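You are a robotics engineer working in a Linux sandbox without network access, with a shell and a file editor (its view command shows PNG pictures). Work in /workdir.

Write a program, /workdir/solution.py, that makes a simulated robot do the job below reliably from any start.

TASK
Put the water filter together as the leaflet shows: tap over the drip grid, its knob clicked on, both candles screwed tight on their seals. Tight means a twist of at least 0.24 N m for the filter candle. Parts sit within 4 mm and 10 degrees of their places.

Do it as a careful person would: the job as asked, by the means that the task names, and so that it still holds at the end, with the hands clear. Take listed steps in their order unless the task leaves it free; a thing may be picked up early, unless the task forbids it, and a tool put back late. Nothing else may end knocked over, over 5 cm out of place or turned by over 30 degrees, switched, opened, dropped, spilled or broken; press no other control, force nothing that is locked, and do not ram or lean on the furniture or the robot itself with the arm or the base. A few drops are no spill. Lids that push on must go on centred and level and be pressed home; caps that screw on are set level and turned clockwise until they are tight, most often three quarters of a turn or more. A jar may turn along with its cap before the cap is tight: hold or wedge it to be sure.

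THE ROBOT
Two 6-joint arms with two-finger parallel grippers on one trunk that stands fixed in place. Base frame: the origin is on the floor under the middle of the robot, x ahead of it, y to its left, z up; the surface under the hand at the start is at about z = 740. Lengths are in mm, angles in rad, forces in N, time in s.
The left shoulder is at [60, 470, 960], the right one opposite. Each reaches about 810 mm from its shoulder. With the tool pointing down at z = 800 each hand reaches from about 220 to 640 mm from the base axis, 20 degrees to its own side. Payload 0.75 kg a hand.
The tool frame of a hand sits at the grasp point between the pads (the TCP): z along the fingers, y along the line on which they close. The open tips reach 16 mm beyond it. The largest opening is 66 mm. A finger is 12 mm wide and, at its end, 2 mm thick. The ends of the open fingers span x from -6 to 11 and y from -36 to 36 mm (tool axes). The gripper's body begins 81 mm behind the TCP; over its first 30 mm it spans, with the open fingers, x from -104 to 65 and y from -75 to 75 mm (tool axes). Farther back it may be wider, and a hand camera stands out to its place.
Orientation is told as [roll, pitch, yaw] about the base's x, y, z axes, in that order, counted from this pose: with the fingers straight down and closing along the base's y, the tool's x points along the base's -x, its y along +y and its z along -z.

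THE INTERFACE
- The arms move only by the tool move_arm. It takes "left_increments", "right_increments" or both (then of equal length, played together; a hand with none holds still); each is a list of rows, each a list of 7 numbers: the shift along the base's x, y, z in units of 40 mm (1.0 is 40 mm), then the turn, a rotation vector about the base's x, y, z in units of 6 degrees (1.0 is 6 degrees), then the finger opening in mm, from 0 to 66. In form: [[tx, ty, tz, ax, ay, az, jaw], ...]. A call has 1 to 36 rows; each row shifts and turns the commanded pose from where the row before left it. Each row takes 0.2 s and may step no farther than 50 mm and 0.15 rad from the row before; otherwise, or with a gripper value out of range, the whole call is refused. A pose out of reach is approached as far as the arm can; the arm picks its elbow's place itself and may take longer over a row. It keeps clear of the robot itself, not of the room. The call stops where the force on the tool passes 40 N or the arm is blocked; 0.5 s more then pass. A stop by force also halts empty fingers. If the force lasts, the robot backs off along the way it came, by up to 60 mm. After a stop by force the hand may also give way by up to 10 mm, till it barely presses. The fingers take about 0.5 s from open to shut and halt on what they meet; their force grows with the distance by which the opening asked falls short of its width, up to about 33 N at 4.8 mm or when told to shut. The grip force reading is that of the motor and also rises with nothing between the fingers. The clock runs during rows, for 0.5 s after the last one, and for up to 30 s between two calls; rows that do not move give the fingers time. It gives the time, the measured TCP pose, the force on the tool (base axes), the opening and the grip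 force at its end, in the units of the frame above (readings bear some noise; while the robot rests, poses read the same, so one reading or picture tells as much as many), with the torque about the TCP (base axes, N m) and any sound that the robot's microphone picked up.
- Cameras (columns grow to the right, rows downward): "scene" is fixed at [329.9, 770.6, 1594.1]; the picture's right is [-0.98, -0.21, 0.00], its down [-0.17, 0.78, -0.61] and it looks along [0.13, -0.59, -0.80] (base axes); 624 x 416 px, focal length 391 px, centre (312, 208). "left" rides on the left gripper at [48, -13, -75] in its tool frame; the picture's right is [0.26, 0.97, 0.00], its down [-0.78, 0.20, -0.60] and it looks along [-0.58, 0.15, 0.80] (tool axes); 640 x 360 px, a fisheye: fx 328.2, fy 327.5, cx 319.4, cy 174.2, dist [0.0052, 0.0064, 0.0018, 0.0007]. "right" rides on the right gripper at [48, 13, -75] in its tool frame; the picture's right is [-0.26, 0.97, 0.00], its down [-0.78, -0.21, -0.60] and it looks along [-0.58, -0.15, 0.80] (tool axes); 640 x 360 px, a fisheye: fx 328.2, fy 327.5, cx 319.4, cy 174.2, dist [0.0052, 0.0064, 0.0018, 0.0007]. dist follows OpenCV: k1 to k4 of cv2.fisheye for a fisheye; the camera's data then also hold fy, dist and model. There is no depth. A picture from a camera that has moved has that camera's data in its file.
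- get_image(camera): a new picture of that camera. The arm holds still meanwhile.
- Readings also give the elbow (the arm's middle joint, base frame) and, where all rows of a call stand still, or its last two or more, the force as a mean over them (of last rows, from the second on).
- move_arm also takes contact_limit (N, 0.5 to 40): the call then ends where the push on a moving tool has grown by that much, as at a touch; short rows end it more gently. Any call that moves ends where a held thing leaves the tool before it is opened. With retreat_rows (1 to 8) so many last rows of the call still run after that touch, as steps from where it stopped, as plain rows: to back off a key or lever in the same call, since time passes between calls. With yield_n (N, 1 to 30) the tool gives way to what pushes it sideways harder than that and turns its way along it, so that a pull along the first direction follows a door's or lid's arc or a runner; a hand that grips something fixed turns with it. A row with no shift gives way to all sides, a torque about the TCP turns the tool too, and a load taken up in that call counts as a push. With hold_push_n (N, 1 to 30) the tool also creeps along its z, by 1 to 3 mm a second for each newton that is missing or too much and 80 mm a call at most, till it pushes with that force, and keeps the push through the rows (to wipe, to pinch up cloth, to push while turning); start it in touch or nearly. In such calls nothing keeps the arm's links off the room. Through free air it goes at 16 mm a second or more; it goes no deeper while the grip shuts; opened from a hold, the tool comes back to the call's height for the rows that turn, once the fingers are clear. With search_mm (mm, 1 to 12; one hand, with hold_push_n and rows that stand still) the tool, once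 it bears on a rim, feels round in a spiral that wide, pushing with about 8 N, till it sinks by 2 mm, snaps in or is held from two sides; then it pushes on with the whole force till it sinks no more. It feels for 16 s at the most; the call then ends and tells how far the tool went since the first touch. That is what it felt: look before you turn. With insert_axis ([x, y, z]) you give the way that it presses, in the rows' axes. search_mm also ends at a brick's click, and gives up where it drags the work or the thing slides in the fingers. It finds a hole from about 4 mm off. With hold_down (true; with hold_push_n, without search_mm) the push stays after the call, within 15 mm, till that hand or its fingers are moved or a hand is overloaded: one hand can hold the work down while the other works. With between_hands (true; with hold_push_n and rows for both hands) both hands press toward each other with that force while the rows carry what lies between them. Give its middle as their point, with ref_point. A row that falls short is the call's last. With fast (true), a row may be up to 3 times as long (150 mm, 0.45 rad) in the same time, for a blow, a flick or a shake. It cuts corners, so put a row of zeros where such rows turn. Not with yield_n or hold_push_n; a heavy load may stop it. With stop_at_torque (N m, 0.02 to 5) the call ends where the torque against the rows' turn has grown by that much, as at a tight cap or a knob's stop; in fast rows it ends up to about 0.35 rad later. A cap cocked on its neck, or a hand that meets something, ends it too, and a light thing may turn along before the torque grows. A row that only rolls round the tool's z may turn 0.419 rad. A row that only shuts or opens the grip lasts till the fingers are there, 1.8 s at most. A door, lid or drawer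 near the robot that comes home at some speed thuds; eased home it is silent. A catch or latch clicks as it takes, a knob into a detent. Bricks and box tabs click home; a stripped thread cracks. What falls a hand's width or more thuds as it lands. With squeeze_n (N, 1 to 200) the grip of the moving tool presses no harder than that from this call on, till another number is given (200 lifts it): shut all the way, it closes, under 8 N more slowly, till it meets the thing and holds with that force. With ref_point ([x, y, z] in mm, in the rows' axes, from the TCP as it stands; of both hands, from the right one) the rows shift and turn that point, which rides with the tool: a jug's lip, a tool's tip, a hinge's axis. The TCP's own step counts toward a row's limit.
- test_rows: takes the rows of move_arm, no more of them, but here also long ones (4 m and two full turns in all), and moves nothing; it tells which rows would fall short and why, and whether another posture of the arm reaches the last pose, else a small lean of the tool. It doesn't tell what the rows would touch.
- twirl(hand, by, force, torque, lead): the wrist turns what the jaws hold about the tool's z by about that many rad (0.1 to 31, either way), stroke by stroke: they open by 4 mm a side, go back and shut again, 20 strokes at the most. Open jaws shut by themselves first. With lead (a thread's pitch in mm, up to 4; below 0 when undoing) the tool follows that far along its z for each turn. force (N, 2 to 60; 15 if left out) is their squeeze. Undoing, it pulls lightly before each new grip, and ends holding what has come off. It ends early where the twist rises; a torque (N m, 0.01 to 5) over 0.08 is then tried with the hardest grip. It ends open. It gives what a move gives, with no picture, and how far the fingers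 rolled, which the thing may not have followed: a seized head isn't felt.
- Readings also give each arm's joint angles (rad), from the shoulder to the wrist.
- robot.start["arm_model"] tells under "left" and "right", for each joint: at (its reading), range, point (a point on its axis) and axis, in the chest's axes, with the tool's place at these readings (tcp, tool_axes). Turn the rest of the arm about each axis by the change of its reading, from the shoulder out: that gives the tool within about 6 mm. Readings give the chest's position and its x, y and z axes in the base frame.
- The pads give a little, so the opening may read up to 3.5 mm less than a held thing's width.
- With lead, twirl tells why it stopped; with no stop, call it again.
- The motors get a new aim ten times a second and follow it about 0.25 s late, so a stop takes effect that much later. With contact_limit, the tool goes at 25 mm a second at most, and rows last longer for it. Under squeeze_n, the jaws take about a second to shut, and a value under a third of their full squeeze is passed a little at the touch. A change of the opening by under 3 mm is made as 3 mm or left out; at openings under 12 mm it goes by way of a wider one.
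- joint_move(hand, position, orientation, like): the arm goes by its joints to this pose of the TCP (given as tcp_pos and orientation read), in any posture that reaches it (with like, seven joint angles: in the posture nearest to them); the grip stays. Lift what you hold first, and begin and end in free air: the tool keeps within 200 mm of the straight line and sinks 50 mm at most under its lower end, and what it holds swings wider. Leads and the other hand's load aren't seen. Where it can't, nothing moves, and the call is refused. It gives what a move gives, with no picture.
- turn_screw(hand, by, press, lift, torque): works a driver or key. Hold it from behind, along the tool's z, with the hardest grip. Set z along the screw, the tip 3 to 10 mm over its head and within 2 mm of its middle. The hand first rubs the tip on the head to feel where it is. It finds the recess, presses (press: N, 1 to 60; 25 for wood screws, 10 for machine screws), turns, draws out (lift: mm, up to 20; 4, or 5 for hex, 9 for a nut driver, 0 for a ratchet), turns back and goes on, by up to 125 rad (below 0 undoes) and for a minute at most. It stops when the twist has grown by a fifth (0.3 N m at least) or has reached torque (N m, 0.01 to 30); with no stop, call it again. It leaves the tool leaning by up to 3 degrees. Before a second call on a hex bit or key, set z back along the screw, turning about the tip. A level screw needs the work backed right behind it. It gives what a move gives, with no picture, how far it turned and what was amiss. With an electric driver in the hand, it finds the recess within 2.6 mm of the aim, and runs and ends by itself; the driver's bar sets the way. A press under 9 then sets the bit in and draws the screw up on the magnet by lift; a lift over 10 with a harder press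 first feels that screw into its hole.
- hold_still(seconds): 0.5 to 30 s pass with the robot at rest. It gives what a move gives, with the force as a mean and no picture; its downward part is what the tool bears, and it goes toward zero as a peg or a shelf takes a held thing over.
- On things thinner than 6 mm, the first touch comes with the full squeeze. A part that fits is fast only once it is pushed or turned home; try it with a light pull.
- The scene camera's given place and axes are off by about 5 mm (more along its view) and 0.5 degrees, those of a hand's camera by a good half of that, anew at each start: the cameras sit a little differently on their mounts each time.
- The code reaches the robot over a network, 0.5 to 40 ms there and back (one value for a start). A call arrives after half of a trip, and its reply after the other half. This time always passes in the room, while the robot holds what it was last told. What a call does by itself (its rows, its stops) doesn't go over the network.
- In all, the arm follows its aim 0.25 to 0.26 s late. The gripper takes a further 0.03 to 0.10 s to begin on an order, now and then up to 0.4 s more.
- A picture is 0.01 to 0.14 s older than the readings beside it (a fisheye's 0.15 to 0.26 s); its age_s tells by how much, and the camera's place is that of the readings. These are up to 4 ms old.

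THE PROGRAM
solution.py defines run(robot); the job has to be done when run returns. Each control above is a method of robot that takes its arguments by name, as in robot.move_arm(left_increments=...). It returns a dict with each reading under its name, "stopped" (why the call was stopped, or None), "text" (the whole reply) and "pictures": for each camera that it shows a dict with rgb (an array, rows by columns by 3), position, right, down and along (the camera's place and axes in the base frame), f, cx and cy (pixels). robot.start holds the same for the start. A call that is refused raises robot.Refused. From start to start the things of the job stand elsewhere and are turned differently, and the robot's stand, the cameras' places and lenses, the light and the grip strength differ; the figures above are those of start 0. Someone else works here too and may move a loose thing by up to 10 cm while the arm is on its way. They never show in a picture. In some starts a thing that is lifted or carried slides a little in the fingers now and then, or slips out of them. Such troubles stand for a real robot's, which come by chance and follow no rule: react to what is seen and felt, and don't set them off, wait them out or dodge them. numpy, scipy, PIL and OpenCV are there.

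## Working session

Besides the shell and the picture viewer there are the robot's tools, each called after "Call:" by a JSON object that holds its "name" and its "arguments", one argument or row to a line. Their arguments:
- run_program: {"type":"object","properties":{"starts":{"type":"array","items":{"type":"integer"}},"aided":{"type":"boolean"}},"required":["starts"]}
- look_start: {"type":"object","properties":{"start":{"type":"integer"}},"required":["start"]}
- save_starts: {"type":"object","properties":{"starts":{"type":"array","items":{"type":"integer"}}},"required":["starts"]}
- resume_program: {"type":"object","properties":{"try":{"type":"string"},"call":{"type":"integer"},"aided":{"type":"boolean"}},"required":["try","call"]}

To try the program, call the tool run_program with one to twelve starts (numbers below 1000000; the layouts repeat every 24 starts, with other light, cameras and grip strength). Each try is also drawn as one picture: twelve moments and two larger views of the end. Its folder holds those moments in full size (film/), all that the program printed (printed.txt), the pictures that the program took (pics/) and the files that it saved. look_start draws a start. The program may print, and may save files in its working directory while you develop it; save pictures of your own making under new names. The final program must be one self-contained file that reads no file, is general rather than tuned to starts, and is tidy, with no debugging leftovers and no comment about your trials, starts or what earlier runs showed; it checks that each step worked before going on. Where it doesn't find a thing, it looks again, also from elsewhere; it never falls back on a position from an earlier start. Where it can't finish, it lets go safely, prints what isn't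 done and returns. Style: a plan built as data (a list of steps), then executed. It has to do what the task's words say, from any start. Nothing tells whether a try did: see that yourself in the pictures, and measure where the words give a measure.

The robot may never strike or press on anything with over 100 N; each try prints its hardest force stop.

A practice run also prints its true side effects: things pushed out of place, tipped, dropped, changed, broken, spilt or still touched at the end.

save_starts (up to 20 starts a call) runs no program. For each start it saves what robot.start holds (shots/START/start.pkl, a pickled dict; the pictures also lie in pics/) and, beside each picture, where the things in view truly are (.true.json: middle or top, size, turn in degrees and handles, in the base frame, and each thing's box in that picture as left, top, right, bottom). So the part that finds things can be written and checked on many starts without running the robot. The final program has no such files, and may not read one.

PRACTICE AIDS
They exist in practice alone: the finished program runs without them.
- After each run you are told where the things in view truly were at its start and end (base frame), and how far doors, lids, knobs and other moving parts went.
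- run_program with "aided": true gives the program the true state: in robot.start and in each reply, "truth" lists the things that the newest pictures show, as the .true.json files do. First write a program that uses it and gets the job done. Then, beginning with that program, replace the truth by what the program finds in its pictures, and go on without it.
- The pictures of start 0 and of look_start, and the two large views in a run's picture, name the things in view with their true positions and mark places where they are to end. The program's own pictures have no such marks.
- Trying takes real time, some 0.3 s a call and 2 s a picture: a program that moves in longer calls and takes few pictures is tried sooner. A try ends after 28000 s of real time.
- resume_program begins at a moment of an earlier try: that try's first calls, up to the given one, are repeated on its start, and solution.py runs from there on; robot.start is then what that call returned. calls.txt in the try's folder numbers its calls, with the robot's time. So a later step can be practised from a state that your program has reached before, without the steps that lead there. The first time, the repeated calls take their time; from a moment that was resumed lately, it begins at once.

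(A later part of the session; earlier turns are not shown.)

View /workdir/runs/037_start2027/film.png

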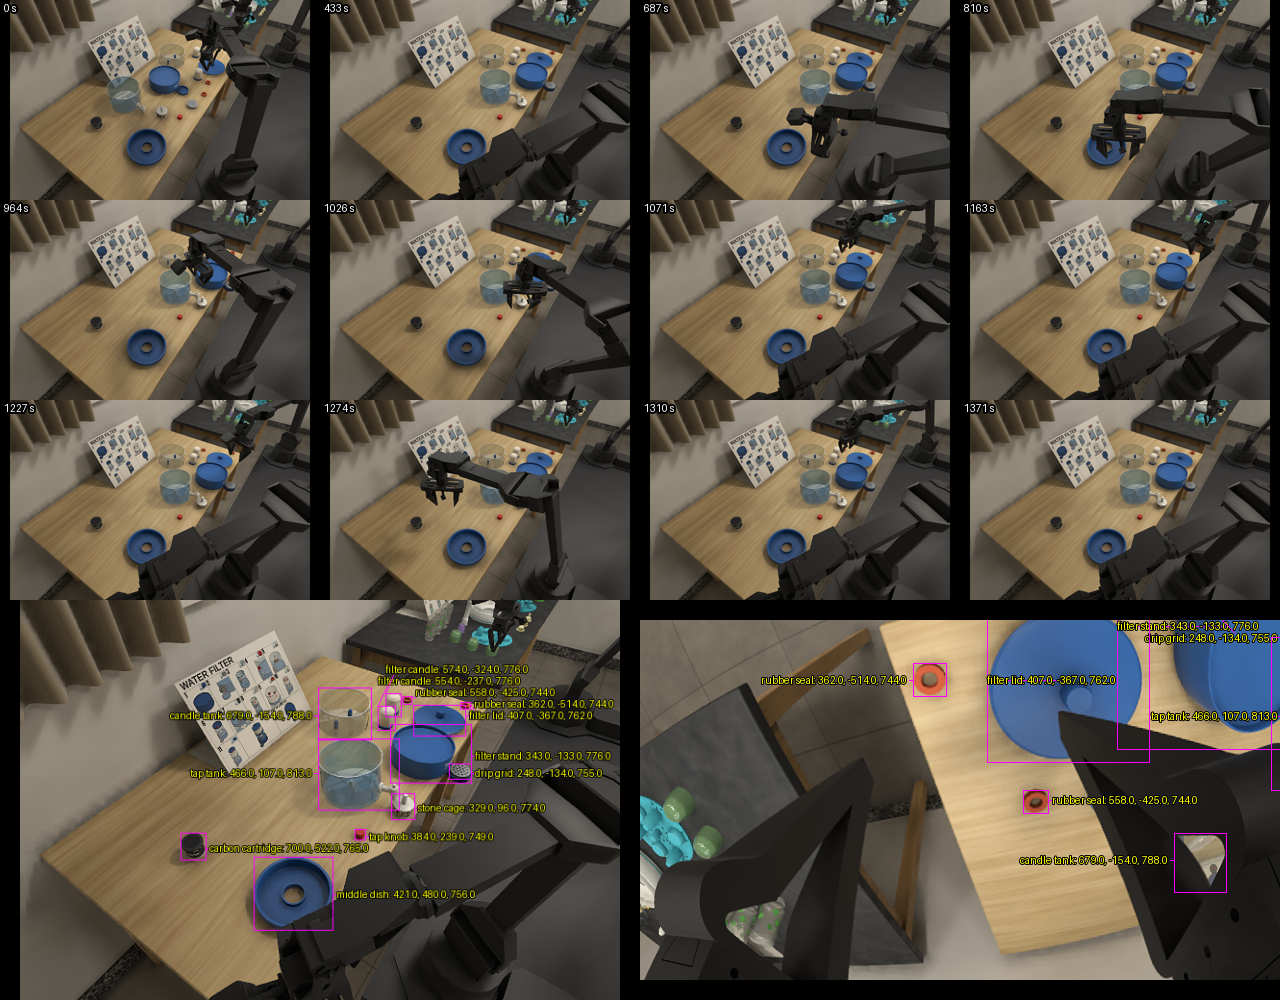

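```bash
cd /workdir; grep -n -E "PRINT|TRUE tap tank|SLIP|LOST|STEP" runs/037_start2027/dev.txt | head -60; cat runs/037_start2027/printed.txt | head -20
```

```text
3:   0 #0 STEP 0 find the parts clock 
24: 197 #18 STEP 1 lay the drip grid in the tray clock 
58: 258 #42 STEP 2 draw the stand within reach of both hands clock 
159: 536 #150 STEP 3 set the tap tank on the stand, its tap over the grid clock 
172: 559 #160 PRINT Trouble in 'set the tap tank on the stand, its tap over the grid': the left hand was stopped in row 8 (left hand): the held thing left the tool; the commanded pose is now the measured one
178: 574 #169    TRUE tap tank [596.0, 269.0, 799.0] -64.0 0 [740.0, 858.0]
200: 623 #188 PRINT Trouble in 'set the tap tank on the stand, its tap over the grid': the left hand was stopped in row 18 (left hand): the held thing left the tool; the commanded pose is now the measured one
206: 636 #196    TRUE tap tank [466.0, 107.0, 813.0] -84.0 8 [738.0, 888.0]
309: 964 #273 PRINT Trouble in 'set the tap tank on the stand, its tap over the grid': the tap tank cannot be found
315: 976 #280    TRUE tap tank [466.0, 107.0, 813.0] -84.0 8 [738.0, 888.0]
414:1288 #354 PRINT Trouble in 'set the tap tank on the stand, its tap over the grid': the tap tank cannot be found
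420:1300 #361    TRUE tap tank [466.0, 107.0, 813.0] -84.0 8 [738.0, 888.0]
519:1581 #435 PRINT Trouble in 'set the tap tank on the stand, its tap over the grid': the tap tank cannot be found
525:1591 #442    TRUE tap tank [466.0, 107.0, 813.0] -84.0 8 [738.0, 888.0]
624:1884 #516 PRINT Trouble in 'set the tap tank on the stand, its tap over the grid': the tap tank cannot be found
629:1893 #522 PRINT Not done from set the tap tank on the stand, its tap over the grid
632:1894 #523    TRUE tap tank [466.0, 107.0, 813.0] -84.0 8 [738.0, 888.0]
Trouble in 'set the tap tank on the stand, its tap over the grid': the left hand was stopped in row 8 (left hand): the held thing left the tool; the commanded pose is now the measured one
Trouble in 'set the tap tank on the stand, its tap over the grid': the left hand was stopped in row 18 (left hand): the held thing left the tool; the commanded pose is now the measured one
Trouble in 'set the tap tank on the stand, its tap over the grid': the tap tank cannot be found
Trouble in 'set the tap tank on the stand, its tap over the grid': the tap tank cannot be found
Trouble in 'set the tap tank on the stand, its tap over the grid': the tap tank cannot be found
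Trouble in 'set the tap tank on the stand, its tap over the grid': the tap tank cannot be found
Not done from set the tap tank on the stand, its tap over the grid
```

```bash
cd /workdir; cat src/f_find.py src/i_skills.py
```

```text
# ---------------------------------------------------------------- finding the parts and the table

# A level ring of a part, at a height and a place in its frame, that shows a colour ("not ..." for any other).
Mark = namedtuple("Mark", "colour z inner outer at", defaults=((0, 0),))
MARKS = {
    "stand": [Mark("blue", 68, 60, 90), Mark("blue", 60, 0, 50), Mark("not blue", 68, 102, 112),
              Mark("blue", 12, 0, 29, (TAP, 0)), Mark("not blue", 10, 0, 8, (TAP + 52, 0)),
              Mark("not blue", 10, 0, 8, (TAP + 20, 50)), Mark("not blue", 10, 0, 8, (TAP + 20, -50))],
    "grid": [Mark("pale", 17, 18, 28), Mark("not pale", 12, 40, 48)],
    "tap tank": [Mark("ice", 60, 0, 75), Mark("not ice", 60, 125, 135), Mark("tinted", 38, 0, 9, (TAP, 0)),
                 Mark("not tinted", 36, 0, 8, (TAP + 34, 0)), Mark("not tinted", 36, 0, 8, (TAP + 14, 36)),
                 Mark("not tinted", 36, 0, 8, (TAP + 14, -36))],
    "knob": [Mark("red", 13, 0, 10), Mark("not red", 9, 22, 28)],
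    "cage": [Mark("pale", 32, 8, 27), Mark("pale", 60, 0, 5), Mark("not pale", 32, 38, 46)],
    "dish": [Mark("blue", 22, 45, 86), Mark("not blue", 8, 0, 13), Mark("not blue", 25, 100, 110)],
    "cartridge": [Mark("dark", 48, 0, 24), Mark("not dark", 35, 42, 50)],
    "candle tank": [Mark("stud", 27, 0, 5, (STUD, 0)), Mark("not blue", 27, 15, 24, (STUD, 0)),
                    Mark("stud", 27, 0, 5, (-STUD, 0)), Mark("not blue", 27, 15, 24, (-STUD, 0)), Mark("not ice", 40, 0, 70)],
    "seal": [Mark("red", 7, 10, 16), Mark("not red", 5, 23, 29)],
    "candle": [Mark("pale", 62, 0, 20), Mark("not pale", 62, 34, 42)],
    "lid": [Mark("blue", 14, 60, 87), Mark("blue", 10, 0, 11), Mark("not blue", 13, 97, 107)],
}
CELL = 3.0
SEARCH_X, SEARCH_Y = np.meshgrid(np.arange(130, 880, CELL), np.arange(-700, 1000, CELL), indexing="ij")

Find = namedtuple("Find", "score kind pose")
Ground = namedtuple("Ground", "floor cells")
Table = namedtuple("Table", "front right left")


def ramp(x, a, b):
    return np.clip((x - a) / (b - a), 0, 1)


class Chart:
    """A picture's colours, measured against the wood of the table and laid out on level planes."""

    def __init__(self, view):
        self.view = view
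        log = np.log(view.rgb + 6)
        tones = np.dstack([log[..., 0] - log[..., 1], log[..., 2] - log[..., 1], log[..., 1]])
        middle = (abs(SEARCH_X - 540) < 220) & (abs(SEARCH_Y - 150) < 550)
        uv, free = self.plane(0)
        wood = view.sample(tones, uv)[middle & free]
        wood = wood[(wood[:, 0] > 0.03) & (wood[:, 0] < 0.4) & (wood[:, 1] < -0.2)]
        red, blue, light = np.moveaxis(tones - (np.median(wood, 0) if len(wood) > 200 else [0.13, -0.3, 4.9]), 2, 0)
        tinted = ramp(blue, 0.09, 0.16) * ramp(blue, 0.55, 0.42) * ramp(red, 0.05, 0)
        colours = {
            "blue": ramp(blue, 0.38, 0.52) * ramp(red, -0.15, -0.28), "stud": ramp(blue, 0.2, 0.45) * ramp(red, -0.1, -0.24),
            "red": ramp(red, 0.1, 0.26), "tinted": tinted, "pale": tinted * ramp(light, -0.35, -0.08),
            "ice": tinted * ramp(red, -0.1, -0.16) * ramp(light, -0.8, -0.55),
            "dark": ramp(light, -0.6, -0.9) * ramp(blue, 0.55, 0.42),
            "wood": ramp(abs(blue), 0.15, 0.09) * ramp(abs(red), 0.1, 0.06) * ramp(light, -0.7, -0.45)}
        self.colours = {name: (255 * share).astype(np.uint8) for name, share in colours.items()}

    def plane(self, z):
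        """The pixels of a level plane's cells, and which of them can be seen."""
        uv = self.view.pixels(np.dstack([SEARCH_X, SEARCH_Y, np.full_like(SEARCH_X, TABLE + z)]))
        return uv, self.view.sample(self.view.free, uv, 0) > 0

    def shows(self, mark, floor):
        """For each cell, how much of this mark is seen round it."""
        uv, free = self.plane(floor + mark.z)
        colour = self.view.sample(self.colours[mark.colour.split()[-1]], uv) / 255
        colour = np.where(free, 1 - colour, 0.8) if mark.colour.startswith("not") else np.where(free, colour, 0.3)
        n = int(mark.outer / CELL)
        r = CELL * np.hypot(*np.mgrid[-n:n + 1, -n:n + 1])
        ring = ((r >= mark.inner) & (r <= mark.outer)).astype(np.float32)
        return cv2.filter2D(colour.astype(np.float32), -1, ring / ring.sum())

    def guesses(self, kind, lie, ground, count):
        """The likeliest places for a kind of part that rests this way, by its colours alone."""
        (floor, allowed), colour = ground, MARKS[kind][0].colour
        marks = [Mark(colour, lie.height, 0, 19), Mark("not " + colour, lie.height, 48, 56)] if lie.tilt else MARKS[kind]
        layers = [(np.array(mark.at) / CELL, np.log(np.maximum(self.shows(mark, floor), 0.01))) for mark in marks]
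        yaws = np.arange(72) * np.pi / 36 if any(at.any() for at, _ in layers) else [0.0]
        best, best_yaw = np.full(allowed.shape, -np.inf), np.zeros(allowed.shape)
        for yaw in yaws:
            total = sum(np.roll(layer, np.round(-about_z(yaw)[:2, :2] @ at).astype(int), (0, 1)) for at, layer in layers)
            best_yaw, best = np.where(total > best, yaw, best_yaw), np.maximum(best, total)
        best = np.where(allowed, np.exp(best / np.sqrt(len(layers) + 2)), 0)
        for _ in range(count):
            i = np.unravel_index(best.argmax(), best.shape)
            if best[i] < 0.42:
                return
            yield best[i], Pose([SEARCH_X[i], SEARCH_Y[i], TABLE + floor], about_z(best_yaw[i]))
            best[np.hypot(SEARCH_X - SEARCH_X[i], SEARCH_Y - SEARCH_Y[i]) < 12 + RADIUS[kind] / 3] = 0

    def table_votes(self):
        """Which cells of the table's plane are seen as wood (1), as something else (-1) or not at all (0)."""
        uv, free = self.plane(0)
        return np.where(self.view.sample(self.colours["wood"], uv) > 127, 1, -1) * free


def table_from(votes):
    """The front, right and left edges of the table, from the votes of several pictures."""
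    wood, seen = np.any(np.array(votes) > 0, axis=0), np.any(np.array(votes) != 0, axis=0)

    def edge(axis, band, places, start, step):
        count, share = (np.compress(band, a, axis).sum(axis) for a in (seen, wood))
        i = np.abs(places - start).argmin()
        while 0 < i < len(places) - 1 and count[i] > 12 and share[i] > 0.45 * count[i]:
            i += step
        return float(places[i - step])

    xs, ys = SEARCH_X[:, 0], SEARCH_Y[0]
    return Table(edge(1, abs(ys - 150) < 500, xs, 340, -1),
                 edge(0, abs(xs - 560) < 240, ys, -330, -1), edge(0, abs(xs - 560) < 240, ys, 600, 1))


def discs(part, pose):
    """Middles and radii of the discs that a part covers on the table."""
    return [(pose.out([*s.at, 0])[:2], max(c[0] for c in s.profile)) for s in SHAPES[kind_of(part)]]


def gaps_to(points, others):
    """The distance from each point on the table to the nearest of these discs."""
    return np.min([np.linalg.norm(points - middle, axis=-1) - radius for middle, radius in others] +
                  [np.full(points.shape[:-1], 999.0)], axis=0)


def try_out(view, kind, pose, bodies):
    """How well the edges of a part are seen near a guessed pose, and the pose at which they fit."""
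    for doubt in (6.0, 1.5):
        cov = spread(doubt, doubt / 6, doubt / 1000, doubt / 70)
        term = edge_term(view, bodies + [(SHAPES[kind], pose)], len(bodies), np.eye(6), cov)
        if term is None:
            return UNSEEN, pose
        shift = best_shift(term, cov)
        pose, seen = pose.moved(shift[:3], shift[3:]), edge_equations(term, shift, 0.8)[2]
    return seen, pose


def on_its_side(view, kind, spot, bodies):
    """The pose of a toppled part at this spot that fits the picture best."""
    poses = [resting(ON_ITS_SIDE[kind], spot, about_z(k * np.pi / 9) @ about_y(1.5), spot[2] - TABLE) for k in range(18)]
    trials = [try_out(view, kind, pose, bodies) for pose in poses]
    return max(trials, key=lambda trial: trial[0].samples * trial[0].match / (trial[0].samples + 6))[1]


def finds_of(charts, kind, lie, ground, bodies, count):
    """Places where a part of this kind may rest this way, each judged by all the pictures that show it."""
    hints = [(look, guess, chart.view) for chart in charts for look, guess in chart.guesses(kind, lie, ground, count)]
    guesses, finds = [], []
    for look, guess, view in sorted(hints, key=lambda hint: -hint[0]):
        if len(guesses) < count + 2 and all(np.linalg.norm(g.to(guess) * [1, 1, 1, 0, 0, 60]) > 14 for g in guesses):
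            guesses.append(guess)
            if lie.tilt:
                guess = on_its_side(view, kind, guess.p, bodies)
            trials = [try_out(chart.view, kind, guess, bodies) for chart in charts]
            agreed = [seen.samples * seen.match for seen, _ in trials]
            score = np.sqrt(look) * sum(agreed) / (sum(seen.samples for seen, _ in trials) + 6)
            finds.append(Find(score, kind, trials[np.argmax(agreed)][1]))
    return finds


def search(charts, wanted, known, ground, fallen):
    """Finds as many parts of each kind as are wanted, on this ground and beside the known; fallen ones may have toppled."""
    known, chosen = list(known), []
    for group in ([k for k in wanted if RADIUS[k] > 50], [k for k in wanted if RADIUS[k] <= 50]):
        bodies = [(SHAPES[kind], pose) for kind, pose in known]
        taken = [disc for kind, pose in known if pose.p[2] > TABLE + ground.floor - 2 for disc in discs(kind, pose)]
        room = gaps_to(np.dstack([SEARCH_X, SEARCH_Y]), taken)
        free = lambda kind: Ground(ground.floor, ground.cells & (room > RADIUS[kind] - 12))
        finds, spots = [], []
        for kind in sorted(set(group)):
            finds += finds_of(charts, kind, UPRIGHT, free(kind), bodies, 3 + 2 * group.count(kind))
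            if fallen and kind in ON_ITS_SIDE:
                finds += finds_of(charts, kind, ON_ITS_SIDE[kind], free(kind), bodies, group.count(kind))
        middle = lambda f: f.pose.out(HEIGHT[f.kind] / 2 * UP)[:2]
        for find in sorted((f for f in finds if f.score > 0.42), key=lambda f: -f.score):
            near = lambda f: np.linalg.norm(middle(f) - middle(find)) < RADIUS[f.kind] + RADIUS[find.kind] - 12
            spot = next((spot for spot in spots if near(next(iter(spot.values())))), None)
            spots.append({find.kind: find}) if spot is None else spot.setdefault(find.kind, find)
        scores = np.array([[spot[kind].score if kind in spot else 0 for spot in spots] for kind in group])
        pairs = zip(*linear_sum_assignment(scores.reshape(len(group), len(spots)), maximize=True))
        chosen += [spots[j][group[i]] for i, j in pairs if group[i] in spots[j]]
        known += [(find.kind, find.pose) for find in chosen]
    return chosen


# ---------------------------------------------------------------- handling the parts

STAND_DRAG = 1.5
TUCKING_GAP = 23.0


def press(force):
    return np.r_[-force * UP, 0, 0, 0]


def pinched(kind, in_tool):
    """A part's pose in the tool once the pads have centred and squared it."""
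    pinch = PINCHES[kind]
    point = in_tool.out([0, 0, pinch.height])
    point[1] -= np.sign(point[1]) * pinch.radius
    axis = in_tool.R[:, 2]
    square = turn(np.cross(axis, unit(axis * [1, 0, 1])))
    return Pose(square @ (in_tool.p - point) + point * [1, 0, 1], square @ in_tool.R)


class Handler(Scout):
    """Takes parts up and sets them down."""

    def unsettle(self):
        """Allows for the play in the stack after it was touched."""
        for base in self.room.vessels():
            self.world.loosen_together(self.room.stack_on(base), spread(0.7, 0, 0, 0.01))

    def confirm(self, hand, part):
        """Looks whether a part is still where it was."""
        if part in self.room.fitted:
            return self.look(hand)
        view = self.world.take(hand)
        for doubt in (3, 7):
            self.world.loosen_together(self.room.stack_on(part), spread(doubt, 0, 0, 0.03))
            seen = self.look(hand, view).get(part, UNSEEN)
            if seen.samples < 10 or seen.match > 0.3:
                return
        self.doubted.add(part)
        raise Trouble(f"the {part} is not where it was")

    def miss_nothing(self):
        """Makes sure that the loose parts stand where they did, before a hand works low among them."""
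        self.look("scene")
        for part in self.room.loose():
            if part in self.doubted - self.missed and not self.world.holder[part]:
                self.missed.add(part)
                raise Trouble(f"the {part} is not where it was")

    def take_hold(self, part, grasp):
        world, hand, kind = self.world, grasp.hand, kind_of(part)
        arm, pinch = self.arms[hand], PINCHES[kind]
        over = pinch.inset + (RADIUS[kind] if toppled(world.pose(part)) else HEIGHT[kind] - pinch.height)
        tool = lambda height: tool_on(kind, world.pose(part), grasp).up(height)
        arm.jaw = gap_for(kind)
        self.travel(hand, drawn_in(hand, tool(over + 25)))
        self.confirm(hand, part)
        if part not in self.room.fitted:
            self.miss_nothing()
        self.slide(hand, tool(over + 5))
        self.settle(hand, tool(over + 5), 1.5, tries=2)
        self.slide(hand, tool(0), step=7)
        self.settle(hand, tool(0), 1.3, tries=3)
        arm.grip(0, squeeze_n=pinch.squeeze)
        if not self.grips(hand, part):
            raise Trouble(f"the {hand} hand has missed the {part}")

    def grips(self, hand, part):
        width = self.arms[hand].width
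        return width > 1.2 and abs(width - PINCHES[kind_of(part)].width) < 4.5

    def pick(self, part, grasp):
        world, hand, kind = self.world, grasp.hand, kind_of(part)
        self.take_hold(part, grasp)
        if world.pose(part).p[2] < TABLE + 3:
            self.room.came_from[part] = world.pose(part).p
        world.hold(part, hand, pinched(kind, world.pose(hand).inv() @ world.pose(part)))
        self.bear(hand, PINCHES[kind].weight)
        self.slide(hand, drawn_in(hand, world.pose(hand).up(22)), step=8, learn=0.3)
        self.see_held(hand, 1.0)

    def see_held(self, hand, doubt):
        """Measures how a part lies in the fingers."""
        part, view = self.world.held_by(hand), self.world.take(hand)
        swing = 0.04 if PINCHES[kind_of(part)].radius else 0.012
        for scale in (doubt, 4.0) if self.grips(hand, part) else ():
            self.world.loosen(part, np.diag(np.square(scale * np.array([1.5, 0.3, 1.5, swing / 2, swing, swing]))))
            if self.look(hand, view).get(part, UNSEEN).match > 0.28:
                return
        raise Trouble(f"the {part} does not sit well in the {hand} hand")

    def tool_for(self, part, pose):
        return pose @ self.world.value[part].inv()

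    def let_go(self, hand):
        world, arm, part = self.world, self.arms[hand], self.world.held_by(hand)
        arm.load = np.zeros(6)
        arm.relax(loose_for(kind_of(part)) if part else min(66.0, arm.width + 10))
        if part:
            world.put(part, world.pose(part), spread(1.5, 2.5, 0.02, 0.04), on=hand)

    def back_off(self, hand, height=45.0):
        self.slide(hand, drawn_in(hand, self.world.pose(hand).up(height)), step=10, learn=0.3)

    def set_down(self, part, target, wary=True):
        """Stands a held part on the table; if wary, only where nothing is seen or felt to be amiss."""
        world, hand = self.world, self.world.holder[part]
        self.travel(hand, drawn_in(hand, self.tool_for(part, target).up(18)))
        if wary:
            self.see_held(hand, 1.0)
            self.miss_nothing()
        self.slide(hand, self.tool_for(part, target), step=5, learn=0, wrench=press(1.5))
        standing = world.pose(part)
        if wary and standing.p[2] > target.p[2] + 5 + RADIUS[kind_of(part)] / 25:
            raise Trouble(f"something is in the way of the {part}")
        self.let_go(hand)
        world.put_down(part, standing, 3)
        self.back_off(hand)
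        self.confirm(hand, part)

    def carry(self, part, move):
        self.pick(part, move.grasp)
        self.set_down(part, move.target)

    def right(self, part):
        """Stands a part up if it has toppled; where its foot points the wrong way for that, it is first turned round."""
        for _ in range(3):
            pose = self.world.pose(part)
            if toppled(pose):
                grasp = (self.space.grasp_of_toppled(part, pose, RIGHTING_SLANTS)
                         or self.space.grasp_of_toppled(part, pose, TURNING_SLANTS))
                if not grasp:
                    raise Trouble(f"the {part} lies where it cannot be taken")
                self.use(grasp.hand)
                self.pick(part, grasp)
                self.set_down(part, self.room.spare_place(part))

    def offer(self, part, facing):
        """Brings a held part to just above its seat."""
        world, hand, entry = self.world, self.world.holder[part], SEATS[part].entry
        above = lambda height: self.tool_for(part, Pose(self.seat_of(part), facing).up(entry + height))
        self.travel(hand, drawn_in(hand, above(20)))
        self.see_held(hand, 1.0)
        if SEATS[part].on == "stand" and "stand" in self.doubted:
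            if self.look("scene").get("stand", UNSEEN).match < 0.3:
                raise Trouble("the stand is not where it was")
            self.doubted.discard("stand")
        self.slide(hand, above(6), step=7)
        self.see_held(hand, 0.2)
        self.settle(hand, above(4), 0.7, world.value[part].p)

    def lower(self, part, facing):
        """Lets a held part down into its seat; a close fit goes down in small circles, so that it finds its way in."""
        world, hand, seat = self.world, self.world.holder[part], SEATS[part]
        goal = self.tool_for(part, Pose(self.seat_of(part), facing).up(seat.drop))
        if seat.stir:
            helix = [goal.moved(seat.stir * min(3, k + 1, 25 - k) / 3 * level(k * np.pi / 4))
                     .up(np.interp(k, [0, 19], [seat.entry - seat.drop + 1, -2])) for k in range(26)]
            self.follow(hand, [world.readings_for(hand, tool) for tool in helix], wrench=press(seat.push))
        else:
            self.slide(hand, goal, step=4, learn=0, wrench=press(seat.push))
        self.unsettle()

    def tuck(self, part, hand):
        """Pushes a ring down its stud with the fingertips, for it may hang there."""
        tool = self.world.pose(hand)
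        tips = lambda height: Pose(self.seat_of(part) + (HEIGHT[kind_of(part)] + height) * UP - tool.R @ [3.5, 0, 16], tool.R)
        self.slide(hand, tips(SEATS[part].entry + 4), step=8)
        self.arms[hand].grip(TUCKING_GAP)
        self.settle(hand, tips(SEATS[part].entry + 2), 1.2, tries=2)
        self.slide(hand, tips(0), step=4, learn=0, wrench=press(2))

    def push_down(self, hand, force):
        self.slide(hand, self.world.pose(hand), learn=0, wrench=press(force))

    def misfit(self, part):
        """How far a part is beside and above its seat."""
        d = self.world.pose(part).p - self.seat_of(part)
        return np.hypot(d[0], d[1]), d[2]

    def drag(self, grasp, spot):
        """Pulls the stand over the table by its lip, with the grid in its tray."""
        world, hand = self.world, grasp.hand
        self.take_hold("stand", grasp)
        start, stand = world.pose(hand), world.pose("stand")
        way = np.r_[spot[:2] - stand.p[:2], 0]
        self.arms[hand].load = np.r_[STAND_DRAG * unit(way), 0, 0, 0]
        try:
            self.slide(hand, start.moved(way), step=14, learn=0)
        finally:
            self.let_go(hand)
            world.put_down("stand", world.pose(hand) @ start.inv() @ stand, 6)
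            self.reckon_grid()
        self.back_off(hand)
        self.look(hand)

    def reckon_grid(self):
        if "grid" in self.room.fitted:
            self.world.put("grid", Pose(self.seat_of("grid")), spread(1, 0.3, 0.002, 0.01), on="stand")

    def take_rim(self, part, hand, side):
        """Pinches a fitted part's rim, as near the bearing side as there is room."""
        pose, space = self.world.pose(part), self.space
        options = [(cost + 4 * lean ** 2 + 2 * wrap(grasp.bearing - side) ** 2, grasp, tool)
                   for lean in LEANS if lean <= PINCHES[part].lean
                   for cost, grasp, tool in stances(hand, part, pose, lean, 0, 35)]
        for _, grasp, tool in sorted(options, key=lambda o: o[0])[:60]:
            if (space.gap_to_other_arm(hand, [joints_for(hand, tool.up(h)) for h in (0, 40)]) > 0
                    and space.cramp(hand, part, tool, gap_for(part), None) < 3):
                return self.take_hold(part, grasp)
        raise Trouble(f"the {part} cannot be held by its rim")

    def twist(self, part, hand, angle):
        """Turns a fitted vessel in its seat, by its rim, and bears some of its weight meanwhile."""
        world, stack = self.world, self.room.stack_on(part)
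        self.use(hand)
        self.take_rim(part, hand, bearing(shoulder_of(hand) - world.pose(part).p))
        axis, tool = Pose(world.pose(part).p), world.pose(hand)
        turned = lambda a: axis @ Pose(R=about_z(a)) @ axis.inv()
        goal, weight = turned(angle) @ tool, sum(PINCHES[kind_of(p)].weight for p in stack)
        self.slide(hand, goal, step=3, learn=0, wrench=weight * np.r_[0.3 * unit(goal.p - tool.p) + 0.3 * UP, 0, 0, 0])
        done = bearing(axis.into(world.pose(hand).p)) - bearing(axis.into(tool.p))
        for p in stack:
            world.value[p] = turned(wrap(done)) @ world.value[p]
        world.loosen_together(stack, spread(0, 0, 0, 0.03))
        self.let_go(hand)
        self.back_off(hand)
        self.unsettle()
        self.look(hand)
```

```bash
cd /workdir; cat src/h_moves.py; cat src/b_shapes.py
```

```text
# ---------------------------------------------------------------- moving the hands

STRETCHED_ELBOW = 1.05
RESTS = {"left": Pose([206, 697, 1010], tool_axes(1.0)), "right": Pose([330, -470, 1010], tool_axes(0.0))}


class Mover:
    """Moves the tools to true poses."""

    def __init__(self, robot):
        self.robot = robot
        self.arms = {hand: Arm(robot, hand) for hand in SIDES}
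        for hand, arm in self.arms.items():
            arm.partner = self.arms[other_than(hand)]
        self.world = World(robot, self.arms)
        self.space = Space(self.world)

    def follow(self, hand, path, wrench=None, learn=0.0):
        """Runs through a path, and pushes with the wrench at its end, if need be up to the force limit.

        The friction of a stretched elbow alone can read as that limit; the arm then goes on.
        """
        arm = self.arms[hand]
        for _ in range(3):
            stopped = arm.follow(path, wrench, learn)
            if not stopped or "force" in stopped and wrench is not None:
                return
            path = path[np.abs(np.array(path) - arm.q).max(1).argmin():]
            if "force" not in stopped or min(q[2] for q in path[:5]) > STRETCHED_ELBOW:
                break
            arm.reset(arm.q)
        raise Trouble(f"the {hand} hand was {stopped}")

    def travel(self, hand, goal):
        step = 28 if self.world.held_by(hand) else 42
        path = [q for leg in self.space.route(hand, goal) for q in paced(hand, leg, step)]
        if path:
            self.follow(hand, path, learn=0.7)

    def slide(self, hand, goal, step=15.0, learn=0.7, wrench=None):
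        path = [self.world.readings_for(hand, tool) for tool in line(self.world.pose(hand), goal)]
        self.follow(hand, paced(hand, [self.arms[hand].q] + path[1:], step), wrench, learn)

    def settle(self, hand, goal, tolerance=0.7, point=(0, 0, 10), tries=4):
        """Corrects the tool's pose until a point of it (tool frame) is that near its place."""
        for _ in range(tries):
            tool = self.world.pose(hand)
            miss = goal.out(point) - tool.out(point)
            if np.linalg.norm(miss * [1, 1, 0.5]) < tolerance and np.linalg.norm(tool.to(goal)[3:]) < 0.012:
                return
            self.slide(hand, goal)

    def rests(self, hand):
        return np.linalg.norm(self.world.pose(hand).p - RESTS[hand].p) < 40

    def rest(self, hand):
        away = not self.rests(hand)
        if away:
            self.travel(hand, RESTS[hand])
        if away or not self.arms[hand].aim_known:
            self.arms[hand].reset(self.world.readings_for(hand, RESTS[hand]))

    def use(self, hand):
        """Gets the other hand out of this one's way."""
        self.rest(other_than(hand))

    def bear(self, hand, weight):
        part = self.world.held_by(hand)
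        lever = self.world.pose(part).p - self.world.pose(hand).p if part else np.zeros(3)
        self.arms[hand].load = weight * np.r_[UP, np.cross(lever, UP)]


# ---------------------------------------------------------------- keeping the parts in sight

PARTS = ["stand", *SEATS]
LANDMARKS = ["stand", "dish", "lid"]
SURE_MATCH = 0.45
OUTLOOKS = {"left": [(340, 250), (590, 400), (330, 560)], "right": [(340, -20), (570, -170), (330, -360)]}
TABLE_TOP = Ground(0.0, (SEARCH_X > 225) & (SEARCH_X < 800) & (SEARCH_Y > -600) & (SEARCH_Y < 900))


def well_seen(part, seen):
    faces_some_way = any(any(solid.at) for solid in SHAPES[kind_of(part)])
    return seen.samples > 12 and seen.match > SURE_MATCH and (seen.aside > 14 or not faces_some_way)


class Scout(Mover):
    """Finds the parts, and finds them again when they are not where they were."""

    def __init__(self, robot):
        super().__init__(robot)
        self.room = Room(self.world, self.space)
        self.doubted, self.missed = set(), set()
        self.first_sight = self.chart("scene", View(robot.start["pictures"]["scene"], "scene"))

    def look(self, camera, view=None):
        """Corrects the belief by a new picture, and notes the parts that it fails to show."""
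        seen = self.world.fit(view or self.world.take(camera))
        for part, sighting in seen.items():
            if sighting.samples > 20 and sighting.match < 0.2:
                self.doubted.add(part)
            elif sighting.samples > 10 and sighting.match > SURE_MATCH:
                self.doubted.discard(part)
        return seen

    def chart(self, camera, view=None):
        view = view or self.world.take(camera)
        self.look(camera, view)
        return Chart(view)

    def go_and_see(self, hand, point, distance=400.0, heading=None):
        """Turns a hand's camera on a point; tells whether that could be done."""
        tool = self.space.outlook(hand, np.array([*point, TABLE][:3], float), distance, heading)
        if tool is not None:
            self.use(hand)
            self.arms[hand].jaw = 66.0
            self.travel(hand, tool)
        return tool is not None

    def seat_of(self, part):
        return self.world.pose(SEATS[part].on).out(SEATS[part].at)

    def inspect(self, part, hand, view=None):
        """Looks at a part, and if it is not seen in its seat, also higher up and cocked."""
        view = view or self.world.take(hand)
        seen = self.look(hand, view).get(part, UNSEEN)
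        if seen.samples > 12 and seen.match < SURE_MATCH and part in self.room.loose():
            entry = SEATS[part].entry
            self.world.loosen(part, spread(3, entry / 3, min(0.15, 0.4 * entry / RADIUS[kind_of(part)]), 0.03))
            seen = self.look(hand, view).get(part, UNSEEN)
        return seen

    def study(self, part, hand):
        """Looks at a part of the filter from one place after another, until it is clear how it sits and faces."""
        kind, other = kind_of(part), other_than(hand)
        best = self.inspect(part, hand) if RADIUS[kind] < 50 else UNSEEN
        for eye, distance, heading in ((hand, 260, None), (hand, 320, np.pi), (other, 300, np.pi), (other, 330, None)):
            pose = self.world.pose(part)
            middle = pose.out([EXTENT[kind] - RADIUS[kind], 0, 0.7 * HEIGHT[kind]])
            if not well_seen(part, best) and self.go_and_see(eye, middle, distance, heading and pose.yaw + heading):
                self.world.loosen_together(self.room.stack_on(part), spread(0, 0, 0, 0.04))
                best = max(best, self.inspect(part, eye), key=lambda seen: (well_seen(part, seen), seen.match))
        built_over = part in self.room.vessels()[:-1]
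        if not built_over and best.match < (0.42 if part in self.room.loose() else 0.25):
            self.doubted.add(part)
            raise Trouble(f"the {part} is not to be seen in its place")

    def adopt(self, charts, parts, ground=TABLE_TOP):
        """Searches the pictures for these parts and notes those that are found; tells which are not."""
        world, missing = self.world, list(parts)
        known = [(kind_of(p), world.pose(p)) for p in world.parts if p not in parts]
        for find in search(charts, [kind_of(p) for p in parts], known, ground, fallen=bool(self.room.came_from)):
            part = next(p for p in missing if kind_of(p) == find.kind)
            missing.remove(part)
            self.doubted.discard(part)
            if part not in world.parts or np.linalg.norm(world.pose(part).to(find.pose) * [1, 1, 0, 0, 0, 100]) > 8:
                world.put_down(part, find.pose, 4, ground.floor)
        world.forget(missing)
        return missing

    def survey(self):
        """Looks over the table with all three cameras, measures how they sit, and finds every part."""
        for hand, arm in self.arms.items():
            arm.reset(joints_for(hand, RESTS[hand]))
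        overview, charts = self.chart("scene"), []
        self.adopt([self.first_sight, overview], LANDMARKS)
        self.world.loosen_together(self.world.parts, spread(12, 0, 0, 0.01))
        self.look("scene", overview.view)
        for hand, points in OUTLOOKS.items():
            measured = False
            for point in points:
                if self.go_and_see(hand, point):
                    view = self.world.take(hand)
                    measured = measured or self.world.measure_mount(hand, view)
                    charts.append(self.chart(hand, view))
        charts.append(self.chart("scene"))
        self.room.table = table_from([chart.table_votes() for chart in charts])
        self.seek(self.adopt(charts, PARTS), charts)

    def found_in_seat(self, part, hand, view):
        """Tries whether a picture shows a lost part in or on its seat."""
        world, seat = self.world, SEATS[part]
        if seat.on in self.room.vessels():
            place = Pose(self.seat_of(part), about_z(world.value[part].yaw)).up(seat.rest)
            world.put(part, place, spread(2.5, 2.5, 0.02, 0.06), on=seat.on)
            seen = self.inspect(part, hand, view)
            if seen.samples > 20 and seen.match > SURE_MATCH:
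                self.study(part, hand)
                self.doubted.discard(part)
                return True
            world.forget([part])
        return False

    def rummage(self, part):
        """Looks whether a lost part has fallen into its seat, the topmost vessel or the tray; tells whether it has."""
        vessel, charts = self.room.vessels()[-1], []
        floor = self.world.pose(vessel).out([0, 0, FLOORS[vessel]])
        tray = self.seat_of("grid") + HEIGHT["grid"] * UP
        grounds = [Ground(middle[2] - TABLE, np.hypot(SEARCH_X - middle[0], SEARCH_Y - middle[1]) < radius)
                   for middle, radius in ((floor, 94 - RADIUS[kind_of(part)]), (tray, 50 - RADIUS[kind_of(part)]))]
        point = (floor + tray) / 2 if part in ("grid", "knob") else floor
        for hand, heading in ((BUILDER, None), (other_than(BUILDER), None), (BUILDER, 0.0)):
            if self.go_and_see(hand, point + 30 * UP, 290, heading):
                charts.append(self.chart(hand))
                if (self.found_in_seat(part, hand, charts[-1].view)
                        or any(ground.cells.any() and not self.adopt(charts, [part], ground) for ground in grounds)):
                    return True
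        return False

    def seek(self, parts, charts=()):
        """Looks for lost parts: near where they were, then all over the table, and in the filter itself."""
        world, charts = self.world, list(charts)
        last = {p: world.pose(p).p[:2] for p in parts if p in world.parts}
        world.forget(parts)
        filter_discs = self.room.covered(["stand"] if "stand" in world.parts else [])
        over_filter = [p for p, point in last.items() if gaps_to(point, filter_discs) < 15]
        parts = [p for p in parts if not (p in over_filter and self.rummage(p))]
        nearer = lambda point: min(SIDES, key=lambda h: np.linalg.norm(shoulder_of(h)[:2] - point))
        stops = [(nearer(last[p]), last[p] - [40, 0], None) for p in parts if p in last]
        stops += [(hand, point, heading) for heading in (None, 1.2, -1.2) for hand in SIDES for point in OUTLOOKS[hand]]
        for hand, point, heading in stops:
            if parts and self.go_and_see(hand, point, 360, heading):
                charts = charts[-5:] + [self.chart(hand), self.chart("scene")]
                parts = self.adopt(charts, parts)
        parts = [p for p in parts if not (filter_discs and p in world.value and self.rummage(p))]
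        if parts:
            raise Trouble(f"the {' and the '.join(parts)} cannot be found")


# ---------------------------------------------------------------- the parts' shapes

BLUE, WHITE, GREY, BLACK = (45, 80, 140), (195, 190, 180), (140, 143, 148), (36, 36, 36)
RED, ORANGE, WOOD = (160, 38, 32), (175, 62, 35), (175, 145, 98)
ICE, GLASS, HAZE = (135, 155, 168), (195, 195, 188), (118, 124, 132)

# A solid of revolution. Its profile lists (radius, height, shows as a crease) from the top outward and down.
# A hazy one shows no edges but hides what is behind it; a clear one does neither.
Solid = namedtuple("Solid", "colour profile at look", defaults=((0.0, 0.0), "opaque"))

TAP, STUD = 128.3, 42.0
STUD_PROFILE = [(0, 41.4, 0), (4.6, 41.4, 0), (7.3, 36, 0), (7.3, 11, 1), (0, 11, 0)]

# A part's frame has its origin in the middle of its foot, and x towards its tray, tap or stud.
SHAPES = {
    "stand": [
        Solid(BLUE, [(0, 59, 0), (91, 59, 1), (91, 70, 1), (94, 70, 1), (94, 1, 1), (0, 1, 0)]),
        Solid(BLUE, [(0, 4.2, 0), (31.3, 4.2, 1), (31.3, 14.2, 1), (34.6, 14.2, 1), (34.6, 1, 1), (0, 1, 0)], (TAP, 0))],
    "grid": [Solid(GREY, [(0, 17, 0), (29.8, 17, 1), (29.8, 1, 1), (0, 1, 0)])],
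    "tap tank": [
        Solid(ICE, [(85, 113, 1), (85, 117, 1), (88.4, 117, 1), (88.4, 113, 1), (85, 113, 0)]),
        Solid(WHITE, [(0, 57.5, 0), (3.6, 57.5, 0), (5, 55, 0), (5, 47.2, 0), (12, 47.2, 1), (12, 23.5, 1),
                      (6, 23.5, 0), (6, 6, 1), (0, 6, 0)], (TAP, 0)),
        Solid(WHITE, [(0, 33.2, 0), (3, 33.2, 0), (4.4, 30.6, 0), (4.4, 18, 0), (0, 18, 0)]),
        Solid(ICE, [(0, 4, 0), (85, 4, 0), (85, 113, 0), (88, 113, 0), (88, 0, 0), (0, 0, 0)], look="clear")],
    "knob": [Solid(RED, [(0, 16, 0), (13, 16, 1), (13, 1, 1), (0, 1, 0)])],
    "cage": [Solid(WHITE, [(0, 66.8, 0), (6.9, 66.8, 1), (6.9, 32.6, 0), (29, 32.6, 1), (29, 1, 1), (0, 1, 0)])],
    "dish": [Solid(BLUE, [(24.3, 0.5, 1), (24.3, 15.8, 1), (28, 15.8, 1), (28, 12.3, 0), (82.6, 12.3, 1), (82.6, 31.2, 1),
                          (89.6, 31.2, 1), (89.6, 7.6, 1), (82.2, 7.6, 0), (82.2, 0.5, 0), (24.3, 0.5, 0)])],
    "cartridge": [Solid(BLACK, [(0, 49, 0), (26.8, 49, 1), (26.8, 43.8, 1), (22.7, 43.8, 0), (22.7, 1, 0), (0, 1, 0)])],
    "candle tank": [
        Solid(GLASS, [(85, 91.3, 1), (85, 95, 1), (88.6, 95, 1), (88.6, 91.3, 1), (85, 91.3, 0)]),
        Solid(BLUE, STUD_PROFILE, (STUD, 0)),
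        Solid(BLUE, STUD_PROFILE, (-STUD, 0)),
        Solid(GLASS, [(85, 0, 0), (85, 91, 0), (88, 91, 0), (88, 0, 0), (85, 0, 0)], look="clear"),
        Solid(HAZE, [(0, 10.5, 0), (83, 10.5, 0), (83, 0, 0), (0, 0, 0)], look="hazy")],
    "seal": [Solid(ORANGE, [(8.7, 0.5, 1), (8.7, 9, 1), (16.9, 9, 1), (16.9, 0.5, 1), (8.7, 0.5, 0)])],
    "candle": [
        Solid(WHITE, [(0, 71.1, 0), (14, 71.1, 0), (18, 68.9, 0), (21.2, 65.4, 0), (24.6, 60.2, 0), (24.6, 9.7, 0),
                      (0, 9.7, 0)]),
        Solid(BLUE, [(24.6, 9.7, 1), (27, 9.7, 0), (27, 1, 1), (0, 1, 0)])],
    "lid": [Solid(BLUE, [(0, 44.8, 0), (14, 44.8, 1), (14, 19.3, 1), (88, 13.2, 0), (89.9, 11.6, 0), (89.9, 9.8, 1),
                         (83.9, 9.8, 0), (83.9, 1, 0), (0, 1, 0)])],
}
RADIUS = {kind: max(c[0] for s in shape for c in s.profile) for kind, shape in SHAPES.items()}
EXTENT = {kind: max(abs(s.at[0]) + c[0] for s in shape for c in s.profile) for kind, shape in SHAPES.items()}
HEIGHT = {kind: max(c[1] for s in shape for c in s.profile) for kind, shape in SHAPES.items()}

# How a part rests: how far along its axis its bulk is, the height of that point, and the tilt of the axis.
Lie = namedtuple("Lie", "bulk height tilt")
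UPRIGHT = Lie(0, 0, 0)
ON_ITS_SIDE = {"candle": Lie(38, 25.6, 1.618), "cartridge": Lie(25, 25.0, 1.475), "cage": Lie(17, 29.0, 1.571)}


def kind_of(part):
    return part.rstrip(" 12")


def toppled(pose):
    return pose.tilt > 1


def resting(lie, point, R, floor=0.0):
    """The pose of a part with its bulk over this point, tipped from the axes R until it rests this way."""
    R = turn((lie.tilt - Pose(R=R).tilt) * unit(np.cross(UP, R[:, 2]))) @ R
    return Pose([*point[:2], TABLE + floor + lie.height] - lie.bulk * R[:, 2], R)


def hull_points(kind):
    """Points that stake out a part's surface."""
    points = []
    for solid in SHAPES[kind]:
        rz = np.array(solid.profile, float)[:, :2]
        for a, b in zip(rz, rz[1:]):
            for r, z in np.linspace(a, b, int(np.linalg.norm(b - a) / 30) + 1, endpoint=False):
                t = np.linspace(0, 2 * np.pi, int(r / 3) + 1, endpoint=False)
                points.append(np.column_stack([solid.at[0] + r * np.cos(t), solid.at[1] + r * np.sin(t), z + 0 * t]))
    points = np.vstack(points)
    return points[np.unique(np.round(points / 9), axis=0, return_index=True)[1]]


def distance_to(kind, points):
    """Signed distance from points in a part's frame to its surface."""
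    best = np.full(len(points), np.inf)
    for solid in SHAPES[kind]:
        a = np.array(solid.profile, float)[:, :2]
        run = np.roll(a, -1, 0) - a
        d = np.column_stack([np.hypot(*(points[:, :2] - solid.at).T) + 1e-6, points[:, 2]])[:, None] - a
        t = np.clip((d * run).sum(2) / ((run * run).sum(1) + 1e-9), 0, 1)
        crossed = ((d[..., 1] < 0) != (d[..., 1] < run[:, 1])) & (d[..., 0] < d[..., 1] * run[:, 0] / (run[:, 1] + 1e-9))
        gap = np.linalg.norm(d - t[..., None] * run, axis=2).min(1)
        best = np.minimum(best, np.where(crossed.sum(1) % 2, -gap, gap))
    return best
```

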